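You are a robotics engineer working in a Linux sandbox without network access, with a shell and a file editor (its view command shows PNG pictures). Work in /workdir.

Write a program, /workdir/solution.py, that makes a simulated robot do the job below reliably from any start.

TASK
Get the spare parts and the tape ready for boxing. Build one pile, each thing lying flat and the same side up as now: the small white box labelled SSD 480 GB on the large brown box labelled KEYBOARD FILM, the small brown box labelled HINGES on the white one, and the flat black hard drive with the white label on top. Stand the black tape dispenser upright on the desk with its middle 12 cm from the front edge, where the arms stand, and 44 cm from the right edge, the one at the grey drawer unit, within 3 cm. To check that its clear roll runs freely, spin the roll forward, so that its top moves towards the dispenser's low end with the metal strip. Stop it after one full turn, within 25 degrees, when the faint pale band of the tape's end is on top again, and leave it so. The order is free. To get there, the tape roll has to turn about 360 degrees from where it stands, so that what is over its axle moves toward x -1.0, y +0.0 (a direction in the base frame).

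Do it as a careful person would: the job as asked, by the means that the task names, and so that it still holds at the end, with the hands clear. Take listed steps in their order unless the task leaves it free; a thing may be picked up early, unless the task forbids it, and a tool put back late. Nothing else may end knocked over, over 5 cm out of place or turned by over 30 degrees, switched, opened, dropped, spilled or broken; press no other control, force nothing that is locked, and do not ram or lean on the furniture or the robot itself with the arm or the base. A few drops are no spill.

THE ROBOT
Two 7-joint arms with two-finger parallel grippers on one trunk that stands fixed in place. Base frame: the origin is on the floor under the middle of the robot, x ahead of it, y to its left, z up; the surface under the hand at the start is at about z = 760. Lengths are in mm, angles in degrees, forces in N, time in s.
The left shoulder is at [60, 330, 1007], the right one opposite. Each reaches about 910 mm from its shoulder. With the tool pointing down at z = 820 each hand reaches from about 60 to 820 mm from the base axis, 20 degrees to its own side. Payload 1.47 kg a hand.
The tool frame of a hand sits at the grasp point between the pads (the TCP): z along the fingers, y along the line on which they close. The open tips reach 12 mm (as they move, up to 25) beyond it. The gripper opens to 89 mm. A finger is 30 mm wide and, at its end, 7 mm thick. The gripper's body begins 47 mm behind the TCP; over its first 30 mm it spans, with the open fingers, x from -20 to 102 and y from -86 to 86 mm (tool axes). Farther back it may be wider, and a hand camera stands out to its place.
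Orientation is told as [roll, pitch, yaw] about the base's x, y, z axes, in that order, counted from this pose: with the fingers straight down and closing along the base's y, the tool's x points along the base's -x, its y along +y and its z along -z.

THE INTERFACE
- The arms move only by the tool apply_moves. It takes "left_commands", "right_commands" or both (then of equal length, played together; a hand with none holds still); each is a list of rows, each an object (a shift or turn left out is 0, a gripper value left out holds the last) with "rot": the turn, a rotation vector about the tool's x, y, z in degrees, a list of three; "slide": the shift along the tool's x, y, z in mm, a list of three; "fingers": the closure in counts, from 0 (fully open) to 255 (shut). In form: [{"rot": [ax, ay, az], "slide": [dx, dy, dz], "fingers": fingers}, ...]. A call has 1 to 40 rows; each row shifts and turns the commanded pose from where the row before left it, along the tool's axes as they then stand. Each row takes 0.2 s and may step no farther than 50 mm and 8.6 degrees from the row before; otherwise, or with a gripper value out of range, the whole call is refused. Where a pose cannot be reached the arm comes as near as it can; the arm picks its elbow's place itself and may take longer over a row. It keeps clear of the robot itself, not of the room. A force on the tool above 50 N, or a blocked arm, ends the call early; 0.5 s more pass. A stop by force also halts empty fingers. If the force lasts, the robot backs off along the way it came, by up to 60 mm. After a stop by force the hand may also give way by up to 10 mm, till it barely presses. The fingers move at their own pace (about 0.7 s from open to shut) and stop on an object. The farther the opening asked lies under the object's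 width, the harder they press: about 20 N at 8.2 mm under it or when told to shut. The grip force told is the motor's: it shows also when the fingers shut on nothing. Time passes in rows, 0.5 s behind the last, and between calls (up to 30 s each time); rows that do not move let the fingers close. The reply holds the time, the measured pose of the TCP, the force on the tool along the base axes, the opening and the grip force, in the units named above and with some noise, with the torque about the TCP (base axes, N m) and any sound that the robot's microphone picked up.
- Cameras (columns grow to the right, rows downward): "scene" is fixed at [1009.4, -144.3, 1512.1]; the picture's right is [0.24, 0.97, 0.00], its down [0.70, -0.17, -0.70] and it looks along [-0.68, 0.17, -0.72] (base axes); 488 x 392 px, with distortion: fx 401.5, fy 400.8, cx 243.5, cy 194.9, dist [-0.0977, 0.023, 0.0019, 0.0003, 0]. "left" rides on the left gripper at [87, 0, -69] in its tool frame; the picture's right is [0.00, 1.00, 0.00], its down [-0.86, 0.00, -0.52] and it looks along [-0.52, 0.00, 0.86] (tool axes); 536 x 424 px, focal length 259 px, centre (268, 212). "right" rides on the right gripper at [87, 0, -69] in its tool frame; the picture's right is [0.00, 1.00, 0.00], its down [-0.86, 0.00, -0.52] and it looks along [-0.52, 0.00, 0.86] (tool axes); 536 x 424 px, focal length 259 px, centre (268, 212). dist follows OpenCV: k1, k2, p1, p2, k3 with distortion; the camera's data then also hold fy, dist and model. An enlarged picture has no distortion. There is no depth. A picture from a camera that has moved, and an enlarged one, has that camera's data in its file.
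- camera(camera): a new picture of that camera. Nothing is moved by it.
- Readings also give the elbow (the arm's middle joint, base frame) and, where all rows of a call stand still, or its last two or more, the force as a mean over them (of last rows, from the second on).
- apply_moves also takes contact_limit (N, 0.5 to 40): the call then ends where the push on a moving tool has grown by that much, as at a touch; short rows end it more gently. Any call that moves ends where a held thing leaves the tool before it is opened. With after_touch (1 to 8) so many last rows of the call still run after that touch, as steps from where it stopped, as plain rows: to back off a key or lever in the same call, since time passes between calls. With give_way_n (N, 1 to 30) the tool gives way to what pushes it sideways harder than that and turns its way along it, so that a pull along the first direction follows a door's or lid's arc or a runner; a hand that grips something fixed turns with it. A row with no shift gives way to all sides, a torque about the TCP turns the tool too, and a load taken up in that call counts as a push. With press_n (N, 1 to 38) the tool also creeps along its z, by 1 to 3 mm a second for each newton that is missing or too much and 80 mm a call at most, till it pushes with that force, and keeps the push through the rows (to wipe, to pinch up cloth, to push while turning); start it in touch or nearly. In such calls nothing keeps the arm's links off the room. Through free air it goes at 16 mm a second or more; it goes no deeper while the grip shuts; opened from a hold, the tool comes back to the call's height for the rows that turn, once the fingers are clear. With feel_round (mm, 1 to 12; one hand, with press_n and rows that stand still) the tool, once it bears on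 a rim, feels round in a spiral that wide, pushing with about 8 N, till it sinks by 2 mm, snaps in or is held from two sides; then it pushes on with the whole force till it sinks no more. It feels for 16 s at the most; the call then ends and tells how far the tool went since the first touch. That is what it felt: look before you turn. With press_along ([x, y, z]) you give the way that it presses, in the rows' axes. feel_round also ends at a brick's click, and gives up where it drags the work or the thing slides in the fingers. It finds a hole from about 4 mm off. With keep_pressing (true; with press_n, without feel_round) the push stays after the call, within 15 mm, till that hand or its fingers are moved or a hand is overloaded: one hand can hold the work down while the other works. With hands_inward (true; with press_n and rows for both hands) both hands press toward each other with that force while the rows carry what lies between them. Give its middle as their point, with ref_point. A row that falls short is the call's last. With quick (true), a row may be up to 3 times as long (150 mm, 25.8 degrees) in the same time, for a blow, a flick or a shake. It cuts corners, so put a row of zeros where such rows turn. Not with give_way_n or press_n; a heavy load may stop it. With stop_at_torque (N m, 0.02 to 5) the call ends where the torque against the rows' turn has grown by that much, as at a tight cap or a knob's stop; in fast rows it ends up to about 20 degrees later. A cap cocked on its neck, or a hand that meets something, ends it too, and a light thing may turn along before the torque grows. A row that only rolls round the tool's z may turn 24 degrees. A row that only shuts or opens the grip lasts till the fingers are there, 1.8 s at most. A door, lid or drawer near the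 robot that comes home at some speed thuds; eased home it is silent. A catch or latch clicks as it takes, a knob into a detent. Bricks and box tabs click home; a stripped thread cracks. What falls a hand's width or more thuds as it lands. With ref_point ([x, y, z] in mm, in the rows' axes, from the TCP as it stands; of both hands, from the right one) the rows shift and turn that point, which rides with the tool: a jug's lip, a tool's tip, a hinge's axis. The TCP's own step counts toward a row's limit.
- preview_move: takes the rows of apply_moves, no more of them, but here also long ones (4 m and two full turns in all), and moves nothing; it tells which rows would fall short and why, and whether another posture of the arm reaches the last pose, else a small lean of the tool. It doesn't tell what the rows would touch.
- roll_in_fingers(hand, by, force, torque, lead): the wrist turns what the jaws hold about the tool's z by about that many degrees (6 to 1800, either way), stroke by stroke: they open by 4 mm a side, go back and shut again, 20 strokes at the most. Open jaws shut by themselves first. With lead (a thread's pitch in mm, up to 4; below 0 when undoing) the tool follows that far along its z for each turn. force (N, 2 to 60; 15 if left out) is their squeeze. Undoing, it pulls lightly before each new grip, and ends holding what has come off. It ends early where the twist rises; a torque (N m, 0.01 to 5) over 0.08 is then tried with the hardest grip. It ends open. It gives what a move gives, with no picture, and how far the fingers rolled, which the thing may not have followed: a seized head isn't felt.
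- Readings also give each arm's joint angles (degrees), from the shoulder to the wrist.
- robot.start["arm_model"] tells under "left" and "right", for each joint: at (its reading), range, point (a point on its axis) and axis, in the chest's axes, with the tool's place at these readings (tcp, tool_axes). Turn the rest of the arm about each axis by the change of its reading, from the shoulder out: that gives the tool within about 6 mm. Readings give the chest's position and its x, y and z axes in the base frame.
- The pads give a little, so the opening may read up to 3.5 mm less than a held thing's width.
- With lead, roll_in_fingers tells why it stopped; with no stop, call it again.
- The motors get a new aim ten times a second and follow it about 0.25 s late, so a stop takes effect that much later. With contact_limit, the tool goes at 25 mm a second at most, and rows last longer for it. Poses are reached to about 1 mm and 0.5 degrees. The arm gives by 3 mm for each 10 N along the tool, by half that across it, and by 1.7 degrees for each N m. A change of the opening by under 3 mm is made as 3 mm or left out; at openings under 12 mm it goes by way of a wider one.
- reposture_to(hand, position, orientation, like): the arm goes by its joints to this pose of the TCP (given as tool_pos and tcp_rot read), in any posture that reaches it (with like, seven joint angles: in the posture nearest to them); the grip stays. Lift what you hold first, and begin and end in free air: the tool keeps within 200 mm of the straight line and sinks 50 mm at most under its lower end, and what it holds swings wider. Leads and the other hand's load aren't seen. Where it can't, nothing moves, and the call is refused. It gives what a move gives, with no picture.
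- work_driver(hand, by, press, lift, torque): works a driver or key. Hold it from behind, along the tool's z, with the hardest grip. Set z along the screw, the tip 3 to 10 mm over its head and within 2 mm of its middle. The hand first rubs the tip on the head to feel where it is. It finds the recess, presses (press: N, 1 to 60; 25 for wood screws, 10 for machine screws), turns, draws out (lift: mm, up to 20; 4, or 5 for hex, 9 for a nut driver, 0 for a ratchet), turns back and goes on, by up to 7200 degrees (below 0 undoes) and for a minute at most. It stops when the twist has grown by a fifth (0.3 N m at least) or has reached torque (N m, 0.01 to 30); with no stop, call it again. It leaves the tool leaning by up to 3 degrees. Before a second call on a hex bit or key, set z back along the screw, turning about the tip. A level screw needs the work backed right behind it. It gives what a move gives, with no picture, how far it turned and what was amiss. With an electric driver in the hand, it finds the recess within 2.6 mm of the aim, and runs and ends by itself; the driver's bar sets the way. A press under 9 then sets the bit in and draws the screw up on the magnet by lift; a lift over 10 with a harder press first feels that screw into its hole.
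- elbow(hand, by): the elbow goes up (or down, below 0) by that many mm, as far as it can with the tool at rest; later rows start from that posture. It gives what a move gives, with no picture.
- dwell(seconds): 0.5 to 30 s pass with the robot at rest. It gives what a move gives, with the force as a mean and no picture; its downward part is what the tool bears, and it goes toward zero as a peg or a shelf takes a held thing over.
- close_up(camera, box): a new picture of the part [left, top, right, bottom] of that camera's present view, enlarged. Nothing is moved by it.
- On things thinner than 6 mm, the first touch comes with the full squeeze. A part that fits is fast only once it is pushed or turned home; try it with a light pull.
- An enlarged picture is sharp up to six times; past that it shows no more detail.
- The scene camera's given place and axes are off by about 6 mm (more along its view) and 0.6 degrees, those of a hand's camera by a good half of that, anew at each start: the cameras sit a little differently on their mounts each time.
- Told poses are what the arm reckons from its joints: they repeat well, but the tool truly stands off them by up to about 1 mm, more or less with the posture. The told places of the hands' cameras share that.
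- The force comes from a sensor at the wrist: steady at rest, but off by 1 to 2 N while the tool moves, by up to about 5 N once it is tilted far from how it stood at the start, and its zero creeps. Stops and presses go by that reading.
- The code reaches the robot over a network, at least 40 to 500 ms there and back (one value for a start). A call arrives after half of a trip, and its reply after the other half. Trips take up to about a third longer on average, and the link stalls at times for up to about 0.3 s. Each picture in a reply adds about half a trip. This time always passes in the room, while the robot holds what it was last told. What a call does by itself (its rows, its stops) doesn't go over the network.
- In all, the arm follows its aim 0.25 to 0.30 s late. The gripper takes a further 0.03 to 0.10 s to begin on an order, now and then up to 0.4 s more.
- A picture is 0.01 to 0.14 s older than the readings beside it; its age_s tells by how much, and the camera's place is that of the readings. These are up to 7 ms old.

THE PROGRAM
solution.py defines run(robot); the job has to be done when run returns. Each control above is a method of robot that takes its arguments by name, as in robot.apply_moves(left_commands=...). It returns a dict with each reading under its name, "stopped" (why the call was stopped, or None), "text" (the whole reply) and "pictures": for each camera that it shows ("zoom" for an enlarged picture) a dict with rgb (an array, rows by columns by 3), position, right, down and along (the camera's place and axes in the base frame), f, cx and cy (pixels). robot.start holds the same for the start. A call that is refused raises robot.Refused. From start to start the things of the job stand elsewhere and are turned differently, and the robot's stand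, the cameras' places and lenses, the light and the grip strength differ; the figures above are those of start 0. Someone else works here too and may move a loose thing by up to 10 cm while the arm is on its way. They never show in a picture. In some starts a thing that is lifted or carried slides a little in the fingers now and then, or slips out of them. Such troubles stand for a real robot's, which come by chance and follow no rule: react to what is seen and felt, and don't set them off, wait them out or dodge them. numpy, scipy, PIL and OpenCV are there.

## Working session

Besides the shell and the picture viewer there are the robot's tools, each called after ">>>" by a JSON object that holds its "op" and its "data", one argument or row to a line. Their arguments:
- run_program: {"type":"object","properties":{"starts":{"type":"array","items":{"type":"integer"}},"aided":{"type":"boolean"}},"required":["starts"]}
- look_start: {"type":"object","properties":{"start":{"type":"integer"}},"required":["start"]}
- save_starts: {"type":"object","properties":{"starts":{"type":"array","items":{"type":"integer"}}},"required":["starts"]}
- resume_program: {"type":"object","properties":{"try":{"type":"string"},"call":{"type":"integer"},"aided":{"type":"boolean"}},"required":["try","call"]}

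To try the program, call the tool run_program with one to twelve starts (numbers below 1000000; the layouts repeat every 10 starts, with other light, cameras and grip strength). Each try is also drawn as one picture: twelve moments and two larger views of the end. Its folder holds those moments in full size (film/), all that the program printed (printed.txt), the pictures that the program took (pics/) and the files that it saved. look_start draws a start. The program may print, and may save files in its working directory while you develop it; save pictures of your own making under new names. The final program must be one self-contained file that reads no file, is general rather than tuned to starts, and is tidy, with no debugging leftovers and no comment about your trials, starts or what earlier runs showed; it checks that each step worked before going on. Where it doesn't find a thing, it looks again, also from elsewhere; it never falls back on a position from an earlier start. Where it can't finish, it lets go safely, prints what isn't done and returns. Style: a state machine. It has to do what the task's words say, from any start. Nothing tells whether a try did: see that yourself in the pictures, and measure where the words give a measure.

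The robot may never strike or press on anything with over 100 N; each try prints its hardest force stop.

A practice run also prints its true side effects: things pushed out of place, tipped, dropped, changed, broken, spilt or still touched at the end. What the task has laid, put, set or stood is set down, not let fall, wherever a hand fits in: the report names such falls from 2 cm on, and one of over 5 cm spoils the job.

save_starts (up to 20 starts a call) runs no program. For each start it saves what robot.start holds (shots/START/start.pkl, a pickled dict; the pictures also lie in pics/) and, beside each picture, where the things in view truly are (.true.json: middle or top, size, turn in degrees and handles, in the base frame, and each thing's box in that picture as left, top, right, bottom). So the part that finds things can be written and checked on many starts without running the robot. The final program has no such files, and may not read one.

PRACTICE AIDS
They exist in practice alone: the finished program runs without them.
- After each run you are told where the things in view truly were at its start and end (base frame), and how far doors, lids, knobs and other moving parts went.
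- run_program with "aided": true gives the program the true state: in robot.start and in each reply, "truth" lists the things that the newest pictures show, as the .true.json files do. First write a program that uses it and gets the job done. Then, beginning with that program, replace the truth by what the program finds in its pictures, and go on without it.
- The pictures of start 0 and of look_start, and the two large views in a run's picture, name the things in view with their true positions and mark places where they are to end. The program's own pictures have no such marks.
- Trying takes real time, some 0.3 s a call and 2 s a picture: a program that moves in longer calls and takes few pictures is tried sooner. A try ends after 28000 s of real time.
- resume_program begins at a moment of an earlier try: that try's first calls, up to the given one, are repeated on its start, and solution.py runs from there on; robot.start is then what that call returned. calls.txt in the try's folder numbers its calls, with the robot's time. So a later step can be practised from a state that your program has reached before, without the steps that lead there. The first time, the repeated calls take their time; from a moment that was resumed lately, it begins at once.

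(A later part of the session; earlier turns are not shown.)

```bash
cd /workdir && sed -n 341,700p dev/p3_job.py
```

```text
                      key=lambda spot: abs(spot[1]))

    def plan(self, thing, targets, base, others):
        return plan_move(thing, targets, base, others, self.hands, self.failures)

    def plan_detour(self, name):
        """A move to a free spot, of the thing itself or of one in its way, after which it can be moved."""
        for loose in [name] + [key for key in GRIPS if key != name]:
            if not self.known(loose) or (loose in PILE and self.in_pile(loose)) or self.tries[loose] >= MOST_TRIES:
                continue
            rest = [other for other in self.others(name) if other.name != loose]
            if loose != name and not self.plan(self.things[name], *self.targets(name), rest):
                continue
            thing = self.things[loose]
            turns = (0,) if loose == DISPENSER else (0, 90, 180, 270)
            for spot in sorted(self.free_spots(loose), key=lambda spot: np.linalg.norm(spot - thing.foot))[:12]:
                places = [(Thing(loose, spot, self.desk.yaw + turn), 0) for turn in turns]
                move = self.plan(thing, places, None, self.others(loose))
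                if move and (self.plan(move.target, *self.targets(name), rest) if loose == name
                             else self.plan(self.things[name], *self.targets(name), rest + [move.target])):
                    return move
        return None

    def plan_drag(self, name):
        """A drag after which a thing that lies too close to another can be gripped."""
        thing, others = self.things[name], self.others(name)
        if name == DISPENSER or not thing.flat or thing.foot[2] > self.desk.z + 3 or self.covered(name):
            return None
        for drag in drags(thing, others, self.hands):
            moved = replace(thing, foot=thing.foot + drag.way)
            if self.desk.to_own(moved.foot)[0] > 50 and self.plan(moved, *self.targets(name), others):
                return drag
        return None

    # ---- the states

    def survey(self):
        """Both hands look over the desk for all things, and from other places if one is not found."""
        views = []
        for stations in (STATIONS, OTHER_STATIONS):
            for hand in self.hands[::-1]:
                self.travel(hand, self.station(hand, stations[0]))
            for hand in self.hands:
                for place in stations:
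                    self.travel(hand, self.station(hand, place))
                    views.append(self.picture(hand))
                self.park(hand)
            if self.desk is None:
                self.first_views = self.first_views[:2] + views
                z = calibrate(self.first_views, NOMINAL_DESK_Z, 6.0)
                self.desk = z and find_desk(self.first_views, z)
            if self.desk and self.refresh(views, SIZES, math.inf):
                break
        self.missing = set(self.lost)
        return State.CHOOSE if self.desk else State.FINISH

    def feel_desk(self):
        """A light touch on a bare spot gives the desk's height, which the pictures only give roughly."""
        self.desk_felt = True
        hand = self.hands[1]
        poses = [Pose(spot + UP * 50, 180.0) for spot in self.free_spots(None)]
        for pose in sorted(filter(hand.reaches, poses), key=hand.stretch)[:3]:
            self.hover(hand, pose, self.desk.z)
            under = pose.at_height(self.desk.z).to_base(lattice((-25, 25, 6), (-65, 65, 14), (0, 0, 1)))
            if (mean_look("wood", under, [self.picture(hand)], ()) or 0) < 0.7:
                continue
            hand.swing(pose)
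            if hand.lower(self.desk.z + tip_depth(hand.gap) - 12, 12.0, 3.0):
                error = hand.pos[2] - tip_depth(hand.gap) - self.desk.z
                if abs(error) < 12 and calibrate(self.first_views, self.desk.z + error, 0.01):
                    self.desk = replace(self.desk, corner=self.desk.corner + error * UP)
                    self.things = {k: replace(t, foot=t.foot + error * UP) for k, t in self.things.items()}
                    break
        return State.CHOOSE

    def choose(self):
        """Takes the next step that can be done now: the pile from the bottom up, the dispenser, the roll."""
        if not self.desk_felt:
            return State.FEEL_DESK
        if self.lost - self.missing:
            return State.SURVEY
        pending = [name for name in PILE[1:] if not self.in_pile(name)][:1] if self.known(LARGE) else []
        pending += [] if self.stands() else [DISPENSER]
        pending = [name for name in pending if self.known(name) and self.tries[name] < MOST_TRIES]
        self.move = next(filter(None, itertools.chain(
            (self.plan(self.things[name], *self.targets(name), self.others(name)) for name in pending),
            (self.plan_detour(name) for name in pending))), None)
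        self.drag = None if self.move else next(filter(None, map(self.plan_drag, pending)), None)
        if self.move or self.drag:
            self.subject, self.inspected = (self.move or self.drag).thing.name, False
            self.tries[self.subject] += 1
            self.spun &= self.subject != DISPENSER
            return State.APPROACH if self.move else State.DRAG_CLEAR
        if self.known(DISPENSER) and not self.spun:
            self.subject, self.inspected = DISPENSER, False
            return State.READ_ROLL
        return State.FINISH if self.inspected else State.INSPECT

    def approach(self):
        """Looks at the thing from above, and again with the fingers just over it."""
        grip, thing = self.move.grip, self.move.thing
        hand, name = grip.hand, thing.name
        self.hover(hand, grip.pose(thing), thing.top)
        hand.set_gap(GRIPS[name][0])
        for close in (False, True):
            found = self.refresh([self.picture(hand)], [name])
            seen = self.things[name]
            seen = replace(seen, yaw=thing.yaw + wrap(seen.yaw - thing.yaw, 180))
            self.move = replace(self.move, thing=seen)
            if not found or seen.apart(thing) > (4 if close else 20) or not can_do(self.move, self.others(name)):
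                print(f"The {name} or a thing near it is not where it was; planning anew.")
                hand.rise(self.desk.z + TRAVEL_HEIGHT)
                return State.CHOOSE
            thing, pose = seen, grip.pose(seen)
            hand.go(pose.raised(thing.size[2] - grip.tips + 12), speed=150.0, within=1.0 if close else 3.0)
        return State.GRASP

    def grasp(self):
        """Lowers the fingers beside the thing and shuts them on it."""
        grip, thing, hand = self.move.grip, self.move.thing, self.hand
        pose, width = grip.pose(thing), thing.size[1]
        self.tare = hand.read("ft_force")[2]
        if thing.name == DRIVE and thing.flat:
            # The tips go out as they shut, so they feel for what the drive lies on and draw back by that much.
            back = grip.tips + tip_depth(width) - tip_depth(hand.gap)
            fits = hand.lower(pose.pos[2] - back - 4, 10.0, 2.5) and hand.pos[2] < pose.pos[2] - back + 3.5
            if fits:
                hand.shift(back * UP, 20.0)
        else:
            hand.shift(pose.pos - hand.told_pos, 20.0, contact_limit=4.0)
            fits = (hand.pos - pose.pos) @ pose.up < 3
        if not fits:
            raise Trouble(f"the fingers did not get down beside the {thing.name}")
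        hand.set_gap(width - 12)
        if not self.has_hold():
            raise Trouble(f"the fingers did not shut on the {thing.name}")
        self.holding = True
        self.fallen.discard(thing.name)
        return State.CARRY

    def has_hold(self):
        return abs(self.hand.gap - self.move.thing.size[1] + 1.5) < 4.5 and self.hand.read("finger_force") > 4

    def load_touches(self):
        """Whether something other than the hand bears the load, or pushes it up."""
        return self.hand.read("ft_force")[2] - self.tare + WEIGHTS[self.move.thing.name] > 3.5

    def check_hold(self):
        if not self.has_hold():
            raise Trouble(f"the {self.move.thing.name} has slipped from the fingers")

    def aim_anew(self):
        """Looks at the pile past the load and from the idle hand; if it has been moved, the target follows it."""
        move, hand = self.move, self.hand
        if move.base is None:
            return False
        old = self.things[LARGE]
        views = [self.picture(hand), self.close_up(self.idle_hand, self.picture(self.idle_hand), old.foot, 190.0)]
        group = locate(LARGE, old, self.others(LARGE), views, self.desk)
        if group is None:
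            self.lost.add(LARGE)
            raise Trouble(f"the {LARGE} is no longer where it was")
        if group[0].apart(old) < 6:
            if not stays(self.things[move.base], views, self.others(move.base)):
                self.lost.add(move.base)
                raise Trouble(f"the {move.base} is no longer where it was")
            return False
        print("The pile has been moved; following it.")
        self.things.update((thing.name, thing) for thing in group)
        self.move = replace(move, thing=move.grip.held(move.thing, hand.pose), target=move.target.carried(old, group[0]))
        if not can_do(self.move, self.obstacles(move.thing.name)):
            raise Trouble("the pile is now out of this grip's reach")
        return True

    def carry(self):
        """Lifts the thing and brings it over its target."""
        way = carry_way(self.move, self.obstacles(self.move.thing.name))
        for poses, speed in ((way[:1], 60.0), (way, 120.0)):
            self.hand.go(*poses, speed=speed)
            self.check_hold()
            if self.load_touches():
                raise Trouble(f"the {self.move.thing.name} does not hang free in the fingers")
        return State.CARRY if self.aim_anew() else State.SET_DOWN

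    def lower_onto(self, target):
        """Lowers the held thing till it rests; tells whether it does so at the height expected."""
        hand, z = self.hand, self.move.grip.pose(target).pos[2]
        touched = hand.lower(z + 8, 25.0, 3.0) or hand.lower(z - 6, 8.0, 3.0)
        if touched and self.has_hold() and hand.pos[2] > z + 3:
            # A thing that hangs askew in the fingers touches early, and is eased flat.
            hand.lower(z, 8.0, 9.0)
        self.check_hold()
        return touched and hand.pos[2] < z + target.size[2] - self.move.grip.tips + 2

    def let_go(self, target):
        hand = self.hand
        hand.set_gap(GRIPS[target.name][0])
        self.holding = False
        self.things[target.name] = target
        hand.shift((target.top + tip_depth(hand.gap) + 20 - hand.pos[2]) * UP, 60.0)

    def set_down(self):
        """Lowers the thing till it rests, and lets go only if what it goes on is still under it."""
        rests = self.lower_onto(self.move.target)
        if self.aim_anew():
            return State.CARRY
        if not rests:
            raise Trouble(f"the {self.move.thing.name} did not come to rest at the height expected")
        self.let_go(self.move.target)
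        return State.CHECK_PLACE

    def drag_clear(self):
        """Draws a thing away from its neighbour with the finger tips on its top."""
        drag, name = self.drag, self.subject
        self.hover(drag.hand, drag.start, drag.thing.top)
        if not self.refresh([self.picture(drag.hand)], [name]) or self.things[name].apart(drag.thing) > 8:
            return State.CHOOSE
        moved = drag.hand.stroke(drag.start, drag.way, 5.0)
        self.things[name] = drag.thing.changed([moved[0], moved[1]])
        return State.CHECK_PLACE

    def check_place(self):
        """Looks where the thing last worked on really is."""
        name, self.subject = self.subject, None
        self.examine(name)
        return State.CHOOSE

    def over_roll(self):
        """The pose in which the shut fingers' tips touch the top of the roll."""
        thing = self.things[DISPENSER]
        return Pose(thing.to_base(roll_point(0, 0)) + tip_depth(0) * UP, thing.yaw + 180)

    def read_roll(self):
        """Looks at the roll from behind; where the band shows, it corrects the count of the strokes."""
        hand = min(self.hands, key=lambda hand: hand.stretch(self.over_roll()))
        self.hover(hand, self.over_roll(), self.things[DISPENSER].top)
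        old, view = self.things[DISPENSER], self.picture(hand)
        if not self.refresh([view], [DISPENSER]) or old.apart(self.things[DISPENSER]) > 8:
            return State.CHOOSE
        thing = self.things[DISPENSER]
        band = band_angle(thing, self.close_up(hand, view, thing.to_base(AXLE), 50.0))
        if band is not None and abs(wrap(band - self.turned)) < 60:
            self.turned += wrap(band - self.turned)
        self.spun = abs(self.turned - 360) < SPIN_TOLERANCE
        return State.CHOOSE if self.spun else State.STROKE_ROLL

    def stroke_roll(self):
        """Draws the flat finger tips lightly over the top of the roll, which turns with them."""
        length = math.radians(np.clip(360 - self.turned, -LONGEST_STROKE, LONGEST_STROKE)) * ROLL_RADIUS
        forward = -self.things[DISPENSER].axes[:, 0]
        moved = self.hand.stroke(self.over_roll().shifted(-length / 2 * forward), length * forward, 3.0)
        self.turned += math.degrees(moved @ forward / ROLL_RADIUS)
        return State.READ_ROLL

    def inspect(self):
        """With both hands clear, a last look from either side at the pile and at the dispenser."""
        self.inspected = True
        for hand in self.hands:
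            self.park(hand)
        wholes = [self.picture(hand) for hand in self.hands]
        for names in ([name for name in PILE if self.in_pile(name)], [DISPENSER] * self.known(DISPENSER)):
            if names:
                middle = self.things[names[0]].foot + 50 * UP
                views = [self.close_up(hand, whole, middle, 150.0) for hand, whole in zip(self.hands, wholes)]
                self.lost |= {name for name in (names[0], names[-1])
                              if not stays(self.things[name], views, self.others(name))}
        return State.CHOOSE

    def under_hand(self):
        """The load's place if it came straight down on the desk."""
        return self.move.grip.held(self.move.thing, self.hand.pose).laid(self.desk.z)

    def put_aside(self):
        """Sets the load down: where it stands already, or where it came from, or on a free spot."""
        grip, name, hand = self.move.grip, self.move.thing.name, self.hand
        origin, obstacles = self.things[name], self.obstacles(name)

        def vacant(place):
            return all(other.distance(place.skin() + 4 * UP) > 2 for other in obstacles)

        move = None
        if not (self.load_touches() and vacant(self.under_hand())):
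            spots = [origin.foot] * origin.flat + self.free_spots(name)
            places = [Thing(name, spot, origin.yaw + turn) for spot in spots for turn in (0, 180)]
            moves = (Move(grip.held(origin, hand.pose), place, grip, None) for place in filter(vacant, places))
            move = next((move for move in moves if can_do(move, obstacles)), None)
        if move:
            extra = 20.0 * self.load_touches()
            hand.go(*(pose.raised(extra) for pose in carry_way(move, obstacles)), speed=100.0)
        hand.lower(self.desk.z, 12.0, 3.0)
        self.let_go(move.target if move else self.under_hand())

    def free_hand(self):
        """Leaves the working hand empty, open and clear of everything."""
        hand = self.hand
        if self.holding and self.has_hold():
            self.put_aside()
        elif self.holding:
            self.holding = False
            self.things[self.move.thing.name] = self.under_hand()
            self.lost.add(self.move.thing.name)
        if hand.gap > 10:
            hand.set_gap(FULL_GAP)
        hand.rise(self.desk_z + TRAVEL_HEIGHT + 30)
        hand.set_gap(FULL_GAP)

    def recover(self):
        """After trouble: frees the hand, so that the thing last worked on can be looked at again."""
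        self.free_hand()
        if self.subject is None:
            return State.CHOOSE if self.desk else State.SURVEY
        if self.move:
            self.failures[self.subject, self.hand.name, self.move.grip.flip] += 1
            self.fallen.add(self.subject)
        return State.CHECK_PLACE

    def finish(self):
        """Takes the hands clear and tells what is not done."""
        for action in (self.free_hand, lambda: self.park(self.hand), lambda: self.park(self.idle_hand)):
            try:
                action()
            except (Trouble, self.robot.Refused) as trouble:
                print(f"FINISH: {trouble}")
        undone = [f"the {name} is not on the {base}" for base, name in zip(PILE, PILE[1:]) if not self.in_pile(name)]
        undone += [] if self.desk and self.stands() else ["the tape dispenser is not at its place"]
        undone += [] if self.spun else ["the roll has not made its one turn"]
        print("Not done: " + "; ".join(undone) + "." if undone else "The job is done.")


def run(robot):
    Job(robot).run()
```

```bash
cd /workdir && cat dev/dbg.py dev/fault.py dev/build.sh; for s in 75 79 74; do echo == $s; ls runs/013_start$s; cat runs/013_start$s/printed.txt | head -40; done
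```

```text
# ---- development logging (not part of the final program)
import time as _t, pickle as _pk
_LOG=open('log.txt','w')
_p=print
def log(*a):
    _p(*a,file=_LOG); _LOG.flush()
def print(*a):
    log('PRINT',*a); _p(*a)
np.set_printoptions(suppress=True,precision=1,linewidth=200)
_NAME={200:LARGE,120:WHITE,90:SMALL,70:DRIVE,74:DISPENSER}
_TRUE={}; _VIEWS=[]; _J=[None]
def _note(rep):
    for t in rep.get('truth') or []:
        if t['name'] in('spares box','hard drive','tape dispenser'):
            n=_NAME.get(int(round(t['size'][0])),t['name']); new=(np.array(t['centre']),t['yaw']+(90 if n in(DRIVE,DISPENSER) else 0),t['tilt'])
            if n in _TRUE and (np.abs(_TRUE[n][0]-new[0]).max()>2 or abs(wrap(_TRUE[n][1]-new[1]))>2 or abs(_TRUE[n][2]-new[2])>1): log('      TRUE moved',n,_TRUE[n],'->',new)
            _TRUE[n]=new
        if t['name']=='tape roll': _TRUE['roll']=t['now']
class _Proxy:
    def __init__(s,r): s.r=r; s.start=r.start; s.Refused=r.Refused; _note(r.start)
    def __getattr__(s,k):
        f=getattr(s.r,k)
        def g(**kw):
            rep=f(**kw); _note(rep)
            if k=='apply_moves':
                h='left' if 'left_commands' in kw else 'right'; o={a:b for a,b in kw.items() if 'commands' not in a}
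                log('    mv',h[0],len(kw[h+'_commands']),o or '',kw[h+'_commands'][0].get('fingers',''),'t',rep['time_s'],rep[h+'_tool_pos'],rep[h+'_tcp_rot'],'F',rep[h+'_ft_force'],'T',rep[h+'_wrist_torque'],'gap',rep[h+'_finger_gap'],rep[h+'_finger_force'],'q',np.round(rep[h+'_joint angles']).astype(int),(rep['stopped'] or '')[:110],[l for l in rep['text'].split('\n') if 'sound' in l or 'heard' in l or 'microphone' in l] or '')
            if k=='reposture_to': log('    repost',kw['hand'],rep['time_s'],np.round(rep[kw['hand']+'_joint angles']).astype(int),rep['stopped'])
            return rep
        return g
def _wrapstate(name):
    f=getattr(Job,name)
    def g(s):
        t=_t.process_time(); log('STATE',name,'t',s.readings['time_s']); r=f(s)
        if name=='choose' and r is State.APPROACH: m=s.move; log('   move',m.thing.name,m.thing.foot,round(m.thing.yaw),'->',m.target.foot,round(m.target.yaw),m.grip.hand.name,m.grip.flip,m.grip.along,m.grip.tips,m.grip.lean,'room %.1f'%m.grip.room(m.thing,s.others(m.thing.name)),'cpu %.1f'%(_t.process_time()-t))
        if name=='choose' and r is State.DRAG_CLEAR: log('   drag',s.drag.thing.name,s.drag.way,s.drag.hand.name,s.drag.start.yaw,'cpu %.1f'%(_t.process_time()-t))
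        if name in('survey','feel_desk'): log('   desk',s.desk,[(h.lens.shift,h.lens.twist*10) for h in s.hands])
        if name=='read_roll': log('   turned %.1f'%s.turned,'true',_TRUE.get('roll'))
        return r
    setattr(Job,name,g)
for _s in State: _wrapstate(_s.name.lower())
def _e(t):
    if t is None: return 'None'
    o='%s %.0f'%(t.foot,t.yaw)+('' if t.flat else ' TILT %s'%np.round(t.tilt))
    if t.name in _TRUE: c,y,_=_TRUE[t.name]; o+=' err %s %.1f'%(t.to_base([0,0,t.size[2]/2])-c,wrap(t.yaw-y,180))
    return o
_locate=locate
def locate(name,old,others,views,desk,*a):
    t=_t.process_time(); r=_locate(name,old,others,views,desk,*a); q=''
    if r:
        b,v,f=edge_tally(r,[o for o in others if o.name not in [x.name for x in r]],views); q='share %.2f'%(b/v)+(' shift %.0f'%old.apart(r[0]) if old else '')
    log('   locate',name,_e(r and r[0]),q,'views',len(views),'#',len(_VIEWS)-1,'cpu %.1f'%(_t.process_time()-t)); return r
_stays=stays
def stays(t,views,others):
    b,v,f=edge_tally([fit_edges(t,views,others,3)],others,views); log('   stays',t.name,_e(t),'share %.2f of %.0f'%(b/max(v,1),v),'#',len(_VIEWS)-1); return _stays(t,views,others)
_band=band_angle
def band_angle(d,v):
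    r=_band(d,v); log('   band',r); _BANDS.append((d.foot,d.yaw,len(_VIEWS)-1,_TRUE.get('roll'),_J[0].turned)); return r
_BANDS=[]
_vi=View.__init__
def _init(s,picture,lens,solids):
    _vi(s,picture,lens,solids); _VIEWS.append((picture,lens,solids,dict(_TRUE)))
View.__init__=_init
def run(robot):
    j=Job(_Proxy(robot)); _J[0]=j
    try: j.run()
    finally:
        log('END',{k:_e(t) for k,t in j.things.items()})
        _pk.dump(dict(views=[(p,id(l),s,t) for p,l,s,t in _VIEWS],lenses={id(h.lens):vars(h.lens) for h in j.hands},bands=_BANDS),open('views.pkl','wb'))

# ---- fault injection (development only)
_carry0=Job.carry; _DONE=set(); _RNG=[None]
def _carry(s):
    name=s.move.thing.name
    if _RNG[0] is None: _RNG[0]=np.random.default_rng(int(abs(sum(s.robot.start['left_joint angles']))*1000+s.robot.start['pictures']['left']['rgb'].astype(float).sum())%2**31)
    rng=_RNG[0]
    if name in _DONE or name==DISPENSER or s.move.base is None: return _carry0(s)
    _DONE.add(name)
    way=carry_way(s.move,s.obstacles(name)); h=s.hand
    h.go(way[0],speed=60.0); s.check_hold()
    edge=s.things[LARGE]
    d=rng.uniform(-35,30) if name==DRIVE else rng.uniform(15,50) if name==SMALL else rng.uniform(-10,35)
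    def out(p):
        o=np.abs(edge.to_own(s.move.grip.held(s.move.thing,p).foot)[:2])-edge.size[:2]/2
        return o.max()
    fine=[a.towards(b,t) for a,b in zip(way,way[1:]) for t in (0,.25,.5,.75)]
    k=next((i for i,p in enumerate(fine) if out(p)<d),len(fine)-1)
    send0=h.send
    def send(rows,**o):
        rows[-2 if len(rows)>1 else -1]['fingers']=max(0,round((FULL_GAP-s.move.thing.size[1]-7)/GAP_PER_COUNT)); return send0(rows,**o)
    h.send=send
    h.follow(fine[:k+1:4]+[fine[k]],120.0)
    h.send=send0
    h.send([{}]*3)
    log('FAULT',name,'edge',edge.name,'d %.0f'%out(fine[k]),'true',_TRUE.get(name))
    h.set_gap(s.move.thing.size[1]-12)
    raise Trouble('injected slip')
Job.carry=_carry
cd /workdir; cat dev/p0_head.py dev/p1_vision.py dev/p2_arms.py dev/p3_job.py > solution.py
if [ "$1" = dbg ]; then cat dev/dbg.py >> solution.py; fi
if [ -n "$2" ]; then cat dev/$2.py >> solution.py; fi
python3 -m py_compile solution.py
== 75
calls.txt
film
film.png
log.txt
pics
printed.txt
solution.py
views.pkl
CARRY: injected slip
CARRY: injected slip
CARRY: injected slip
The hard drive or a thing near it is not where it was; planning anew.
The hard drive or a thing near it is not where it was; planning anew.
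The hard drive or a thing near it is not where it was; planning anew.
Not done: the hard drive is not on the HINGES box.
== 79
calls.txt
film
film.png
log.txt
pics
printed.txt
solution.py
views.pkl
The SSD box or a thing near it is not where it was; planning anew.
CARRY: injected slip
CARRY: injected slip
CARRY: injected slip
Not done: the hard drive is not on the HINGES box.
== 74
calls.txt
film
film.png
log.txt
pics
printed.txt
solution.py
views.pkl
CARRY: injected slip
CARRY: injected slip
CARRY: injected slip
STROKE_ROLL: the finger tips met nothing at the height expected
The job is done.
```

```bash
cd /workdir && for s in 75 79; do echo == $s; awk '/FAULT hard drive/{f=1} f' runs/013_start$s/log.txt | grep -E "FAULT|drag |locate|move |STATE|TRUE|PRINT" | grep -v -E "read_roll|stroke_roll|locate tape" | cut -c1-200 | head -70; done
```

```text
== 75
FAULT hard drive edge KEYBOARD FILM box d -7 true (array([628., -85., 793.]), 200.0, 30)
PRINT CARRY: injected slip
STATE recover t 309.3
STATE check_place t 312.9
   locate KEYBOARD FILM box [693.8  28.2 760.1] 67 err [0.8 0.2 0.6] -0.0 share 0.93 shift 0 views 2 # 42 cpu 0.0
   locate hard drive [628.6 -86.9 786.5] 16 TILT [ 27. -14.] err [ 1.7 -0.7 -2.1] -3.4 share 0.97 shift 38 views 2 # 42 cpu 18.3
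STATE choose t 319.4
   move tape dispenser [ 699.8 -156.8  760.1] 0 -> [ 571.9 -297.   760.1] 0 right 180 0.0 55.0 0 room 19.2 cpu 0.0
STATE approach t 319.4
STATE grasp t 348.6
STATE carry t 353.8
      TRUE moved tape dispenser (array([ 698., -157.,  810.]), 0.0, 0) -> (array([ 699., -157.,  898.]), 0.0, 0)
      TRUE moved tape dispenser (array([ 699., -157.,  898.]), 0.0, 0) -> (array([ 570., -297.,  836.]), 0.0, 1)
STATE set_down t 359.8
      TRUE moved tape dispenser (array([ 570., -297.,  836.]), 0.0, 1) -> (array([ 571., -297.,  818.]), 0.0, 1)
      TRUE moved tape dispenser (array([ 571., -297.,  818.]), 0.0, 1) -> (array([ 571., -297.,  811.]), 0.0, 1)
STATE check_place t 367.3
STATE choose t 372.7
   move hard drive [628.6 -86.9 786.5] 16 -> [694.1  29.3 867.1] 697 left 180 -20.0 -1.4 16 room 3.4 cpu 0.0
STATE approach t 372.7
   locate KEYBOARD FILM box [693.3  27.7 760.1] 67 err [ 0.3 -0.3  0.6] -0.3 share 0.98 shift 1 views 1 # 47 cpu 0.0
   locate hard drive [629.6 -85.9 785.5] 15 TILT [ 34. -25.] err [ 2.   0.9 -2.6] -4.3 share 0.96 shift 1 views 1 # 47 cpu 0.0
PRINT The hard drive or a thing near it is not where it was; planning anew.
STATE choose t 381.7
   move hard drive [629.6 -85.9 785.5] 15 -> [693.6  28.8 867.1] 697 left 180 0.0 -1.4 16 room 3.8 cpu 0.0
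STATE approach t 381.7
   locate KEYBOARD FILM box [693.3  27.7 760.1] 67 err [ 0.3 -0.3  0.6] -0.3 share 0.98 shift 0 views 1 # 48 cpu 0.0
   locate hard drive [626.6 -87.9 787.5] 15 TILT [ 35. -22.] err [-0.8 -1.2 -0.5] -4.3 share 1.00 shift 4 views 1 # 48 cpu 0.0
PRINT The hard drive or a thing near it is not where it was; planning anew.
STATE choose t 386.0
   move hard drive [626.6 -87.9 787.5] 15 -> [693.6  28.8 867.1] 697 right 180 -10.0 -1.4 16 room 9.5 cpu 0.0
STATE approach t 386.0
   locate hard drive [628.6 -84.9 784.5] 15 TILT [ 32. -16.] err [ 1.5  1.9 -3.3] -4.3 share 1.00 shift 4 views 1 # 49 cpu 0.0
   locate hard drive [628.6 -82.9 782.5] 16 TILT [ 29. -13.] err [ 1.7  4.2 -5.1] -3.4 share 0.94 shift 2 views 1 # 50 cpu 0.0
PRINT The hard drive or a thing near it is not where it was; planning anew.
STATE choose t 404.3
STATE choose t 508.7
STATE inspect t 508.7
STATE choose t 513.6
STATE finish t 513.6
PRINT Not done: the hard drive is not on the HINGES box.
== 79
FAULT hard drive edge KEYBOARD FILM box d -11 true (array([483.,  74., 764.]), 94.0, 180)
PRINT CARRY: injected slip
STATE recover t 310.5
STATE check_place t 314.3
   locate KEYBOARD FILM box [642.5  42.  760.6] -87 err [0.5 0.  1.1] -0.1 share 0.98 shift 1 views 2 # 44 cpu 0.0
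   locate hard drive None  views 2 # 44 cpu 9.3
   locate HINGES box [645.5  42.1 827.6] 93 err [0.5 0.1 0.6] -0.2 share 1.00 shift 1 views 2 # 44 cpu 0.0
STATE choose t 319.1
STATE survey t 319.1
   locate KEYBOARD FILM box [642.   41.5 760.6] -87 err [-0.  -0.5  1.1] -0.4 share 0.87 shift 1 views 8 # 52 cpu 0.1
   locate hard drive None  views 8 # 52 cpu 25.0
   locate HINGES box [644.   41.5 827.6] 93 err [-1.  -0.5  0.6] -0.5 share 0.84 shift 1 views 8 # 52 cpu 1.8
   locate KEYBOARD FILM box [642.   41.5 760.6] -87 err [-0.  -0.5  1.1] -0.4 share 0.89 shift 0 views 16 # 60 cpu 0.2
   locate hard drive None  views 16 # 60 cpu 44.6
   locate HINGES box [644.5  41.  827.6] 93 err [-0.5 -1.   0.6] -0.5 share 0.88 shift 1 views 16 # 60 cpu 0.2
STATE choose t 451.2
   move tape dispenser [ 521.6 -188.3  760.6] 0 -> [ 520.2 -300.3  760.6] 0 right 180 0.0 55.0 0 room 87.1 cpu 0.0
STATE approach t 451.2
STATE grasp t 491.0
STATE carry t 496.3
      TRUE moved tape dispenser (array([ 522., -187.,  810.]), 0.0, 0) -> (array([ 522., -188.,  836.]), 0.0, 0)
      TRUE moved tape dispenser (array([ 522., -188.,  836.]), 0.0, 0) -> (array([ 520., -301.,  835.]), 0.0, 0)
STATE set_down t 500.7
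      TRUE moved tape dispenser (array([ 520., -301.,  835.]), 0.0, 0) -> (array([ 520., -301.,  818.]), 0.0, 0)
      TRUE moved tape dispenser (array([ 520., -301.,  818.]), 0.0, 0) -> (array([ 520., -301.,  810.]), 0.0, 0)
STATE check_place t 509.1
STATE choose t 515.0
STATE choose t 634.9
STATE inspect t 634.9
STATE choose t 640.3
STATE finish t 640.3
PRINT Not done: the hard drive is not on the HINGES box.
```

```bash
cd /workdir && sh dev/build.sh dbg && tail -3 solution.py
```

```text
    finally:
        log('END',{k:_e(t) for k,t in j.things.items()})
        _pk.dump(dict(views=[(p,id(l),s,t) for p,l,s,t in _VIEWS],lenses={id(h.lens):vars(h.lens) for h in j.hands},bands=_BANDS),open('views.pkl','wb'))
```

>>> {"op": "run_program", "data": {
  "starts": [80,81,82,83,84,85,86,87,88,89],
  "aided": true
}}

```text
start 80: the program ran to its end; ended at 354 s after 238 calls; force stops 0; side effects: none; picture: runs/014_start80/film.png
truly, at the start (base frame, mm): tape roll middle [598.0, -176.0, 828.0], turned to -0.0 degrees (shut 0.0, open 360.0); spares box middle [431.0, 209.0, 771.0], turned -176.0 degrees; spares box middle [443.0, -1.0, 782.0], turned -170.0 degrees; spares box middle [499.0, 322.0, 780.0], turned 166.0 degrees; hard drive middle [423.0, -326.0, 764.0], turned 79.0 degrees; tape dispenser middle [586.0, -176.0, 810.0], turned -90.0 degrees; bare desk edge top [475.0, -40.0, 760.0], turned -90.0 degrees; old toothbrush middle [760.0, -193.0, 773.0], turned 37.0 degrees
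truly, at the end (base frame, mm): tape roll middle [482.0, -298.0, 828.0], turned to 362.6 degrees (shut 0.0, open 360.0); spares box middle [444.0, 0.0, 816.0], turned -170.0 degrees; spares box middle [443.0, -1.0, 782.0], turned -170.0 degrees; spares box middle [445.0, -1.0, 847.0], turned -170.0 degrees; hard drive middle [447.0, -1.0, 871.0], turned 99.0 degrees; tape dispenser middle [470.0, -298.0, 810.0], turned -90.0 degrees; bare desk edge top [475.0, -40.0, 760.0], turned -90.0 degrees; laptop fan middle [699.0, -448.0, 772.0], turned to -0.0 degrees (shut 0.0, open 360.0); opened laptop middle [717.0, -543.0, 769.0], turned -100.0 degrees
truly, parts that move: tape roll turns from 0 (shut) to 360 (open) degrees: -0 at the start, -0 to 362.6 on the way, 362.6 at the end; laptop lid turns from 0 (shut) to 130 (open) degrees: 108.5 at the start, 108.5 to 108.5 on the way, 108.5 at the end; fourth tower drawer slides from 0 (shut) to 95 (open) mm: 0 at the start, 0 to 0 on the way, 0 at the end; laptop fan turns from 0 (shut) to 360 (open) degrees: -0 at the start, -0 to -0 on the way, -0 at the end; third tower drawer slides from 0 (shut) to 95 (open) mm: 0 at the start, 0 to 0 on the way, 0 at the end
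The hard drive or a thing near it is not where it was; planning anew.
The job is done.

start 81: the program ran to its end; ended at 324 s after 210 calls; force stops 0; side effects: none; picture: runs/014_start81/film.png
truly, at the start (base frame, mm): tape roll middle [577.0, -178.0, 828.0], turned to -0.0 degrees (shut 0.0, open 360.0); spares box middle [534.0, 331.0, 771.0], turned -159.0 degrees; spares box middle [593.0, -30.0, 782.0], turned 10.0 degrees; spares box middle [402.0, 328.0, 780.0], turned -74.0 degrees; hard drive middle [393.0, -190.0, 764.0], turned -120.0 degrees; tape dispenser middle [565.0, -178.0, 810.0], turned -90.0 degrees; bare desk edge top [475.0, -40.0, 760.0], turned -90.0 degrees; old toothbrush middle [760.0, -193.0, 773.0], turned 37.0 degrees; keyboard ribbon middle [818.0, -135.0, 772.0], its own corners [[768.0, -122.0, 765.0], [768.0, -146.0, 769.0], [868.0, -149.0, 770.0], [870.0, -125.0, 770.0]], 100% lying open; touchpad bracket middle [748.0, 2.0, 762.0], turned -94.0 degrees; laptop fan middle [699.0, -448.0, 772.0], turned to -0.0 degrees (shut 0.0, open 360.0); red precision screwdriver middle [841.0, -271.0, 769.0], turned 86.0 degrees; woven work mat middle [873.0, -150.0, 761.0], turned -92.0 degrees; laptop top case middle [883.0, -121.0, 768.0], turned -93.0 degrees; orange precision screwdriver middle [859.0, -326.0, 768.0], turned 99.0 degrees
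truly, at the end (base frame, mm): tape roll middle [483.0, -298.0, 828.0], turned to 360.8 degrees (shut 0.0, open 360.0); spares box middle [594.0, -31.0, 816.0], turned -170.0 degrees; spares box middle [593.0, -30.0, 782.0], turned 10.0 degrees; spares box middle [596.0, -32.0, 847.0], turned 10.0 degrees; hard drive middle [597.0, -30.0, 871.0], turned -80.0 degrees; tape dispenser middle [471.0, -298.0, 810.0], turned -90.0 degrees; bare desk edge top [475.0, -40.0, 760.0], turned -90.0 degrees; laptop fan middle [699.0, -448.0, 772.0], turned to -0.0 degrees (shut 0.0, open 360.0); opened laptop middle [717.0, -543.0, 769.0], turned -100.0 degrees
truly, parts that move: tape roll turns from 0 (shut) to 360 (open) degrees: -0 at the start, -0.2 to 360.8 on the way, 360.8 at the end; laptop fan turns from 0 (shut) to 360 (open) degrees: -0 at the start, -0 to -0 on the way, -0 at the end; laptop lid turns from 0 (shut) to 130 (open) degrees: 108.5 at the start, 108.5 to 108.5 on the way, 108.5 at the end; second tower drawer slides from 0 (shut) to 95 (open) mm: 56 at the start, 56 to 56 on the way, 56 at the end; top tower drawer slides from 0 (shut) to 95 (open) mm: 0 at the start, 0 to 0 on the way, 0 at the end
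The job is done.

start 82: the program ran to its end; ended at 397 s after 234 calls; force stops 0; side effects: none; picture: runs/014_start82/film.png
truly, at the start (base frame, mm): tape roll middle [616.0, -265.0, 828.0], turned to -0.0 degrees (shut 0.0, open 360.0); spares box middle [499.0, 329.0, 771.0], turned 27.0 degrees; spares box middle [584.0, -2.0, 782.0], turned -88.0 degrees; spares box middle [448.0, 82.0, 780.0], turned 112.0 degrees; hard drive middle [404.0, -213.0, 764.0], turned 47.0 degrees; tape dispenser middle [604.0, -265.0, 810.0], turned -90.0 degrees; bare desk edge top [475.0, -90.0, 760.0], turned -90.0 degrees; laptop fan middle [699.0, -498.0, 772.0], turned to -0.0 degrees (shut 0.0, open 360.0); old toothbrush middle [760.0, -243.0, 773.0], turned 37.0 degrees; opened laptop middle [717.0, -593.0, 769.0], turned -100.0 degrees; keyboard ribbon middle [818.0, -185.0, 772.0], its own corners [[768.0, -172.0, 765.0], [768.0, -196.0, 769.0], [868.0, -199.0, 770.0], [870.0, -175.0, 770.0]], 100% lying open; red precision screwdriver middle [841.0, -321.0, 769.0], turned 86.0 degrees; orange precision screwdriver middle [859.0, -376.0, 768.0], turned 99.0 degrees; laptop lid middle [839.0, -615.0, 866.0], turned to 108.5 degrees (shut 0.0, open 130.0); woven work mat middle [873.0, -200.0, 761.0], turned -92.0 degrees; touchpad bracket middle [748.0, -48.0, 762.0], turned -94.0 degrees
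truly, at the end (base frame, mm): tape roll middle [493.0, -347.0, 828.0], turned to 359.3 degrees (shut 0.0, open 360.0); spares box middle [585.0, -4.0, 816.0], turned 91.0 degrees; spares box middle [584.0, -2.0, 782.0], turned -88.0 degrees; spares box middle [586.0, -3.0, 847.0], turned 91.0 degrees; hard drive middle [587.0, -3.0, 871.0], turned 1.0 degrees; tape dispenser middle [481.0, -348.0, 810.0], turned -85.0 degrees; bare desk edge top [475.0, -90.0, 760.0], turned -90.0 degrees; laptop fan middle [699.0, -498.0, 772.0], turned to -0.0 degrees (shut 0.0, open 360.0); opened laptop middle [717.0, -593.0, 769.0], turned -100.0 degrees
truly, parts that move: tape roll turns from 0 (shut) to 360 (open) degrees: -0 at the start, -0.1 to 359.3 on the way, 359.3 at the end; laptop fan turns from 0 (shut) to 360 (open) degrees: -0 at the start, -0 to -0 on the way, -0 at the end; laptop lid turns from 0 (shut) to 130 (open) degrees: 108.5 at the start, 108.5 to 108.5 on the way, 108.5 at the end; top tower drawer slides from 0 (shut) to 95 (open) mm: 0 at the start, 0 to 0 on the way, 0 at the end; fourth tower drawer slides from 0 (shut) to 95 (open) mm: 0 at the start, 0 to 0 on the way, 0 at the end
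CARRY: the right hand was stopped: stopped in row 7 (right hand): the held thing left the tool; the commanded pose is now the measured one
CARRY: the right hand fell short of its aim
The job is done.

start 83: the program ran to its end; ended at 466 s after 236 calls; force stops 0; side effects: none; picture: runs/014_start83/film.png
truly, at the start (base frame, mm): tape roll middle [616.0, -197.0, 828.0], turned to -0.0 degrees (shut 0.0, open 360.0); spares box middle [580.0, 377.0, 771.0], turned -53.0 degrees; spares box middle [597.0, 26.0, 782.0], turned 172.0 degrees; spares box middle [432.0, 144.0, 780.0], turned 98.0 degrees; hard drive middle [481.0, -191.0, 764.0], turned -15.0 degrees; tape dispenser middle [604.0, -197.0, 810.0], turned -90.0 degrees; bare desk edge top [525.0, -40.0, 760.0], turned -90.0 degrees; opened laptop middle [767.0, -543.0, 769.0], turned -100.0 degrees; laptop fan middle [749.0, -448.0, 772.0], turned to -0.0 degrees (shut 0.0, open 360.0)
truly, at the end (base frame, mm): tape roll middle [532.0, -302.0, 828.0], turned to 360.7 degrees (shut 0.0, open 360.0); spares box middle [595.0, 24.0, 816.0], turned -8.0 degrees; spares box middle [597.0, 26.0, 782.0], turned 172.0 degrees; spares box middle [595.0, 24.0, 847.0], turned 172.0 degrees; hard drive middle [595.0, 24.0, 871.0], turned 82.0 degrees; tape dispenser middle [520.0, -302.0, 810.0], turned -90.0 degrees; bare desk edge top [525.0, -40.0, 760.0], turned -90.0 degrees
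truly, parts that move: tape roll turns from 0 (shut) to 360 (open) degrees: -0 at the start, -0.1 to 360.7 on the way, 360.7 at the end; laptop fan turns from 0 (shut) to 360 (open) degrees: -0 at the start, -0 to -0 on the way, -0 at the end; laptop lid turns from 0 (shut) to 130 (open) degrees: 108.5 at the start, 108.5 to 108.5 on the way, 108.5 at the end; top tower drawer slides from 0 (shut) to 95 (open) mm: 0 at the start, 0 to 0 on the way, 0 at the end; fourth tower drawer slides from 0 (shut) to 95 (open) mm: 0 at the start, 0 to 0 on the way, 0 at the end
The SSD box or a thing near it is not where it was; planning anew.
The job is done.

start 84: the program ran to its end; ended at 305 s after 210 calls; force stops 0; side effects: none; picture: runs/014_start84/film.png
truly, at the start (base frame, mm): tape roll middle [709.0, -230.0, 828.0], turned to -0.0 degrees (shut 0.0, open 360.0); spares box middle [637.0, 337.0, 771.0], turned -11.0 degrees; spares box middle [548.0, -30.0, 782.0], turned 83.0 degrees; spares box middle [588.0, 182.0, 780.0], turned 145.0 degrees; hard drive middle [537.0, -220.0, 764.0], turned 156.0 degrees; tape dispenser middle [697.0, -230.0, 810.0], turned -90.0 degrees
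truly, at the end (base frame, mm): tape roll middle [582.0, -301.0, 828.0], turned to 362.5 degrees (shut 0.0, open 360.0); spares box middle [548.0, -30.0, 816.0], turned -97.0 degrees; spares box middle [548.0, -30.0, 782.0], turned 83.0 degrees; spares box middle [549.0, -30.0, 847.0], turned 83.0 degrees; hard drive middle [550.0, -30.0, 871.0], turned 173.0 degrees; tape dispenser middle [570.0, -301.0, 810.0], turned -90.0 degrees
truly, parts that move: tape roll turns from 0 (shut) to 360 (open) degrees: -0 at the start, -0 to 362.5 on the way, 362.5 at the end; laptop fan turns from 0 (shut) to 360 (open) degrees: -0 at the start, -0 to -0 on the way, -0 at the end; laptop lid turns from 0 (shut) to 130 (open) degrees: 108.5 at the start, 108.5 to 108.5 on the way, 108.5 at the end
The job is done.

start 85: the program ran to its end; ended at 334 s after 211 calls; force stops 0; side effects: none; picture: runs/014_start85/film.png
truly, at the start (base frame, mm): tape roll middle [710.0, -157.0, 828.0], turned to -0.0 degrees (shut 0.0, open 360.0); spares box middle [522.0, 332.0, 771.0], turned 151.0 degrees; spares box middle [693.0, 28.0, 782.0], turned 67.0 degrees; spares box middle [519.0, 77.0, 780.0], turned -133.0 degrees; hard drive middle [550.0, -199.0, 764.0], turned 165.0 degrees; tape dispenser middle [698.0, -157.0, 810.0], turned -90.0 degrees; bare desk edge top [575.0, -40.0, 760.0], turned -90.0 degrees
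truly, at the end (base frame, mm): tape roll middle [584.0, -298.0, 828.0], turned to 360.7 degrees (shut 0.0, open 360.0); spares box middle [695.0, 28.0, 816.0], turned 157.0 degrees; spares box middle [693.0, 28.0, 782.0], turned 67.0 degrees; spares box middle [695.0, 27.0, 847.0], turned 157.0 degrees; hard drive middle [694.0, 27.0, 871.0], turned 67.0 degrees; tape dispenser middle [572.0, -298.0, 810.0], turned -90.0 degrees; bare desk edge top [575.0, -40.0, 760.0], turned -90.0 degrees
truly, parts that move: tape roll turns from 0 (shut) to 360 (open) degrees: -0 at the start, -0.5 to 360.7 on the way, 360.7 at the end; laptop fan turns from 0 (shut) to 360 (open) degrees: -0 at the start, -0 to -0 on the way, -0 at the end; laptop lid turns from 0 (shut) to 130 (open) degrees: 108.5 at the start, 108.5 to 108.5 on the way, 108.5 at the end
The job is done.

start 86: the program ran to its end; ended at 317 s after 208 calls; force stops 0; side effects: none; picture: runs/014_start86/film.png
truly, at the start (base frame, mm): tape roll middle [669.0, -275.0, 828.0], turned to -0.0 degrees (shut 0.0, open 360.0); spares box middle [626.0, 235.0, 771.0], turned -53.0 degrees; spares box middle [601.0, 30.0, 782.0], turned 35.0 degrees; spares box middle [465.0, 220.0, 780.0], turned 41.0 degrees; hard drive middle [468.0, -224.0, 764.0], turned 57.0 degrees; tape dispenser middle [657.0, -275.0, 810.0], turned -90.0 degrees; bare desk edge top [525.0, -90.0, 760.0], turned -90.0 degrees
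truly, at the end (base frame, mm): tape roll middle [532.0, -351.0, 828.0], turned to 360.9 degrees (shut 0.0, open 360.0); spares box middle [601.0, 28.0, 816.0], turned 36.0 degrees; spares box middle [601.0, 30.0, 782.0], turned 35.0 degrees; spares box middle [601.0, 28.0, 847.0], turned 36.0 degrees; hard drive middle [600.0, 29.0, 871.0], turned 126.0 degrees; tape dispenser middle [520.0, -350.0, 810.0], turned -91.0 degrees; bare desk edge top [525.0, -90.0, 760.0], turned -90.0 degrees
truly, parts that move: tape roll turns from 0 (shut) to 360 (open) degrees: -0 at the start, -0.5 to 360.9 on the way, 360.9 at the end; laptop fan turns from 0 (shut) to 360 (open) degrees: -0 at the start, -0 to -0 on the way, -0 at the end; top tower drawer slides from 0 (shut) to 95 (open) mm: 0 at the start, 0 to 0 on the way, 0 at the end; laptop lid turns from 0 (shut) to 130 (open) degrees: 108.5 at the start, 108.5 to 108.5 on the way, 108.5 at the end; fourth tower drawer slides from 0 (shut) to 95 (open) mm: 0 at the start, 0 to 0 on the way, 0 at the end
The job is done.

start 87: the program ran to its end; ended at 323 s after 214 calls; force stops 0; side effects: none; picture: runs/014_start87/film.png
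truly, at the start (base frame, mm): tape roll middle [605.0, -186.0, 828.0], turned to -0.0 degrees (shut 0.0, open 360.0); spares box middle [515.0, 426.0, 771.0], turned 54.0 degrees; spares box middle [588.0, 119.0, 782.0], turned -19.0 degrees; spares box middle [402.0, 122.0, 780.0], turned 30.0 degrees; hard drive middle [456.0, -137.0, 764.0], turned -17.0 degrees; tape dispenser middle [593.0, -186.0, 810.0], turned -90.0 degrees; bare desk edge top [475.0, 10.0, 760.0], turned -90.0 degrees; screw tray middle [813.0, 260.0, 776.0], turned -109.0 degrees; coin cell middle [841.0, 322.0, 766.0], turned -90.0 degrees; microfibre cloth middle [718.0, 568.0, 763.0], its own corners [[629.0, 650.0, 763.0], [636.0, 484.0, 763.0], [802.0, 488.0, 763.0], [796.0, 654.0, 763.0]], 100% lying open; cartridge fuse middle [826.0, 456.0, 763.0], turned -101.0 degrees; yellow warning plate middle [850.0, 242.0, 765.0], turned -132.0 degrees; 9 V battery middle [880.0, 450.0, 784.0], turned -82.0 degrees; opened laptop middle [717.0, -493.0, 769.0], turned -100.0 degrees; memory module middle [940.0, 220.0, 868.0], turned -93.0 degrees; touchpad bracket middle [748.0, 52.0, 762.0], turned -94.0 degrees
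truly, at the end (base frame, mm): tape roll middle [483.0, -250.0, 828.0], turned to 360.8 degrees (shut 0.0, open 360.0); spares box middle [589.0, 119.0, 816.0], turned -19.0 degrees; spares box middle [588.0, 119.0, 782.0], turned -19.0 degrees; spares box middle [590.0, 120.0, 847.0], turned -18.0 degrees; hard drive middle [590.0, 121.0, 871.0], turned -108.0 degrees; tape dispenser middle [471.0, -250.0, 810.0], turned -90.0 degrees; bare desk edge top [475.0, 10.0, 760.0], turned -90.0 degrees; opened laptop middle [717.0, -493.0, 769.0], turned -100.0 degrees; laptop fan middle [699.0, -398.0, 772.0], turned to -0.0 degrees (shut 0.0, open 360.0)
truly, parts that move: tape roll turns from 0 (shut) to 360 (open) degrees: -0 at the start, -0.3 to 360.8 on the way, 360.8 at the end; laptop fan turns from 0 (shut) to 360 (open) degrees: -0 at the start, -0 to -0 on the way, -0 at the end; laptop lid turns from 0 (shut) to 130 (open) degrees: 108.5 at the start, 108.5 to 108.5 on the way, 108.5 at the end; top tower drawer slides from 0 (shut) to 95 (open) mm: 0 at the start, 0 to 0 on the way, 0 at the end; fourth tower drawer slides from 0 (shut) to 95 (open) mm: 0 at the start, 0 to 0 on the way, 0 at the end
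The job is done.

start 88: the program ran to its end; ended at 326 s after 241 calls; force stops 0; side effects: none; picture: runs/014_start88/film.png
truly, at the start (base frame, mm): tape roll middle [585.0, -186.0, 828.0], turned to -0.0 degrees (shut 0.0, open 360.0); spares box middle [574.0, 466.0, 771.0], turned 83.0 degrees; spares box middle [580.0, 50.0, 782.0], turned -90.0 degrees; spares box middle [432.0, 82.0, 780.0], turned 61.0 degrees; hard drive middle [395.0, -129.0, 764.0], turned -146.0 degrees; tape dispenser middle [573.0, -186.0, 810.0], turned -90.0 degrees; bare desk edge top [475.0, 10.0, 760.0], turned -90.0 degrees; opened laptop middle [717.0, -493.0, 769.0], turned -100.0 degrees; laptop lid middle [839.0, -515.0, 866.0], turned to 108.5 degrees (shut 0.0, open 130.0); laptop fan middle [699.0, -398.0, 772.0], turned to -0.0 degrees (shut 0.0, open 360.0)
truly, at the end (base frame, mm): tape roll middle [483.0, -250.0, 828.0], turned to 360.7 degrees (shut 0.0, open 360.0); spares box middle [579.0, 50.0, 816.0], turned 90.0 degrees; spares box middle [580.0, 50.0, 782.0], turned -90.0 degrees; spares box middle [580.0, 49.0, 847.0], turned 89.0 degrees; hard drive middle [582.0, 49.0, 871.0], turned 180.0 degrees; tape dispenser middle [471.0, -250.0, 810.0], turned -90.0 degrees; bare desk edge top [475.0, 10.0, 760.0], turned -90.0 degrees; opened laptop middle [717.0, -493.0, 769.0], turned -100.0 degrees; laptop fan middle [699.0, -398.0, 772.0], turned to -0.0 degrees (shut 0.0, open 360.0)
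truly, parts that move: tape roll turns from 0 (shut) to 360 (open) degrees: -0 at the start, -0 to 360.7 on the way, 360.7 at the end; laptop lid turns from 0 (shut) to 130 (open) degrees: 108.5 at the start, 108.5 to 108.5 on the way, 108.5 at the end; laptop fan turns from 0 (shut) to 360 (open) degrees: -0 at the start, -0 to -0 on the way, -0 at the end; top tower drawer slides from 0 (shut) to 95 (open) mm: 0 at the start, 0 to 0 on the way, 0 at the end; fourth tower drawer slides from 0 (shut) to 95 (open) mm: 0 at the start, 0 to 0 on the way, 0 at the end; second tower drawer slides from 0 (shut) to 95 (open) mm: 56 at the start, 56 to 56 on the way, 56 at the end
STROKE_ROLL: the finger tips met nothing at the height expected
The job is done.

start 89: the program ran to its end; ended at 337 s after 216 calls; force stops 0; side effects: none; picture: runs/014_start89/film.png
truly, at the start (base frame, mm): tape roll middle [534.0, -187.0, 828.0], turned to -0.0 degrees (shut 0.0, open 360.0); spares box middle [649.0, 316.0, 771.0], turned 91.0 degrees; spares box middle [642.0, 43.0, 782.0], turned 93.0 degrees; spares box middle [537.0, 378.0, 780.0], turned 25.0 degrees; hard drive middle [492.0, 53.0, 764.0], turned 172.0 degrees; tape dispenser middle [522.0, -187.0, 810.0], turned -90.0 degrees; bare desk edge top [525.0, -40.0, 760.0], turned -90.0 degrees; opened laptop middle [767.0, -543.0, 769.0], turned -100.0 degrees; laptop lid middle [889.0, -565.0, 866.0], turned to 108.5 degrees (shut 0.0, open 130.0)
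truly, at the end (base frame, mm): tape roll middle [533.0, -301.0, 828.0], turned to 360.5 degrees (shut 0.0, open 360.0); spares box middle [642.0, 36.0, 816.0], turned 94.0 degrees; spares box middle [642.0, 43.0, 782.0], turned 93.0 degrees; spares box middle [643.0, 34.0, 847.0], turned 94.0 degrees; hard drive middle [643.0, 33.0, 871.0], turned -176.0 degrees; tape dispenser middle [521.0, -301.0, 810.0], turned -90.0 degrees; bare desk edge top [525.0, -40.0, 760.0], turned -90.0 degrees
truly, parts that move: tape roll turns from 0 (shut) to 360 (open) degrees: -0 at the start, -0 to 360.5 on the way, 360.5 at the end; laptop lid turns from 0 (shut) to 130 (open) degrees: 108.5 at the start, 108.5 to 108.5 on the way, 108.5 at the end; top tower drawer slides from 0 (shut) to 95 (open) mm: 0 at the start, 0 to 0 on the way, 0 at the end; laptop fan turns from 0 (shut) to 360 (open) degrees: -0 at the start, -0 to -0 on the way, -0 at the end
The pile has been moved; following it.
The job is done.
```

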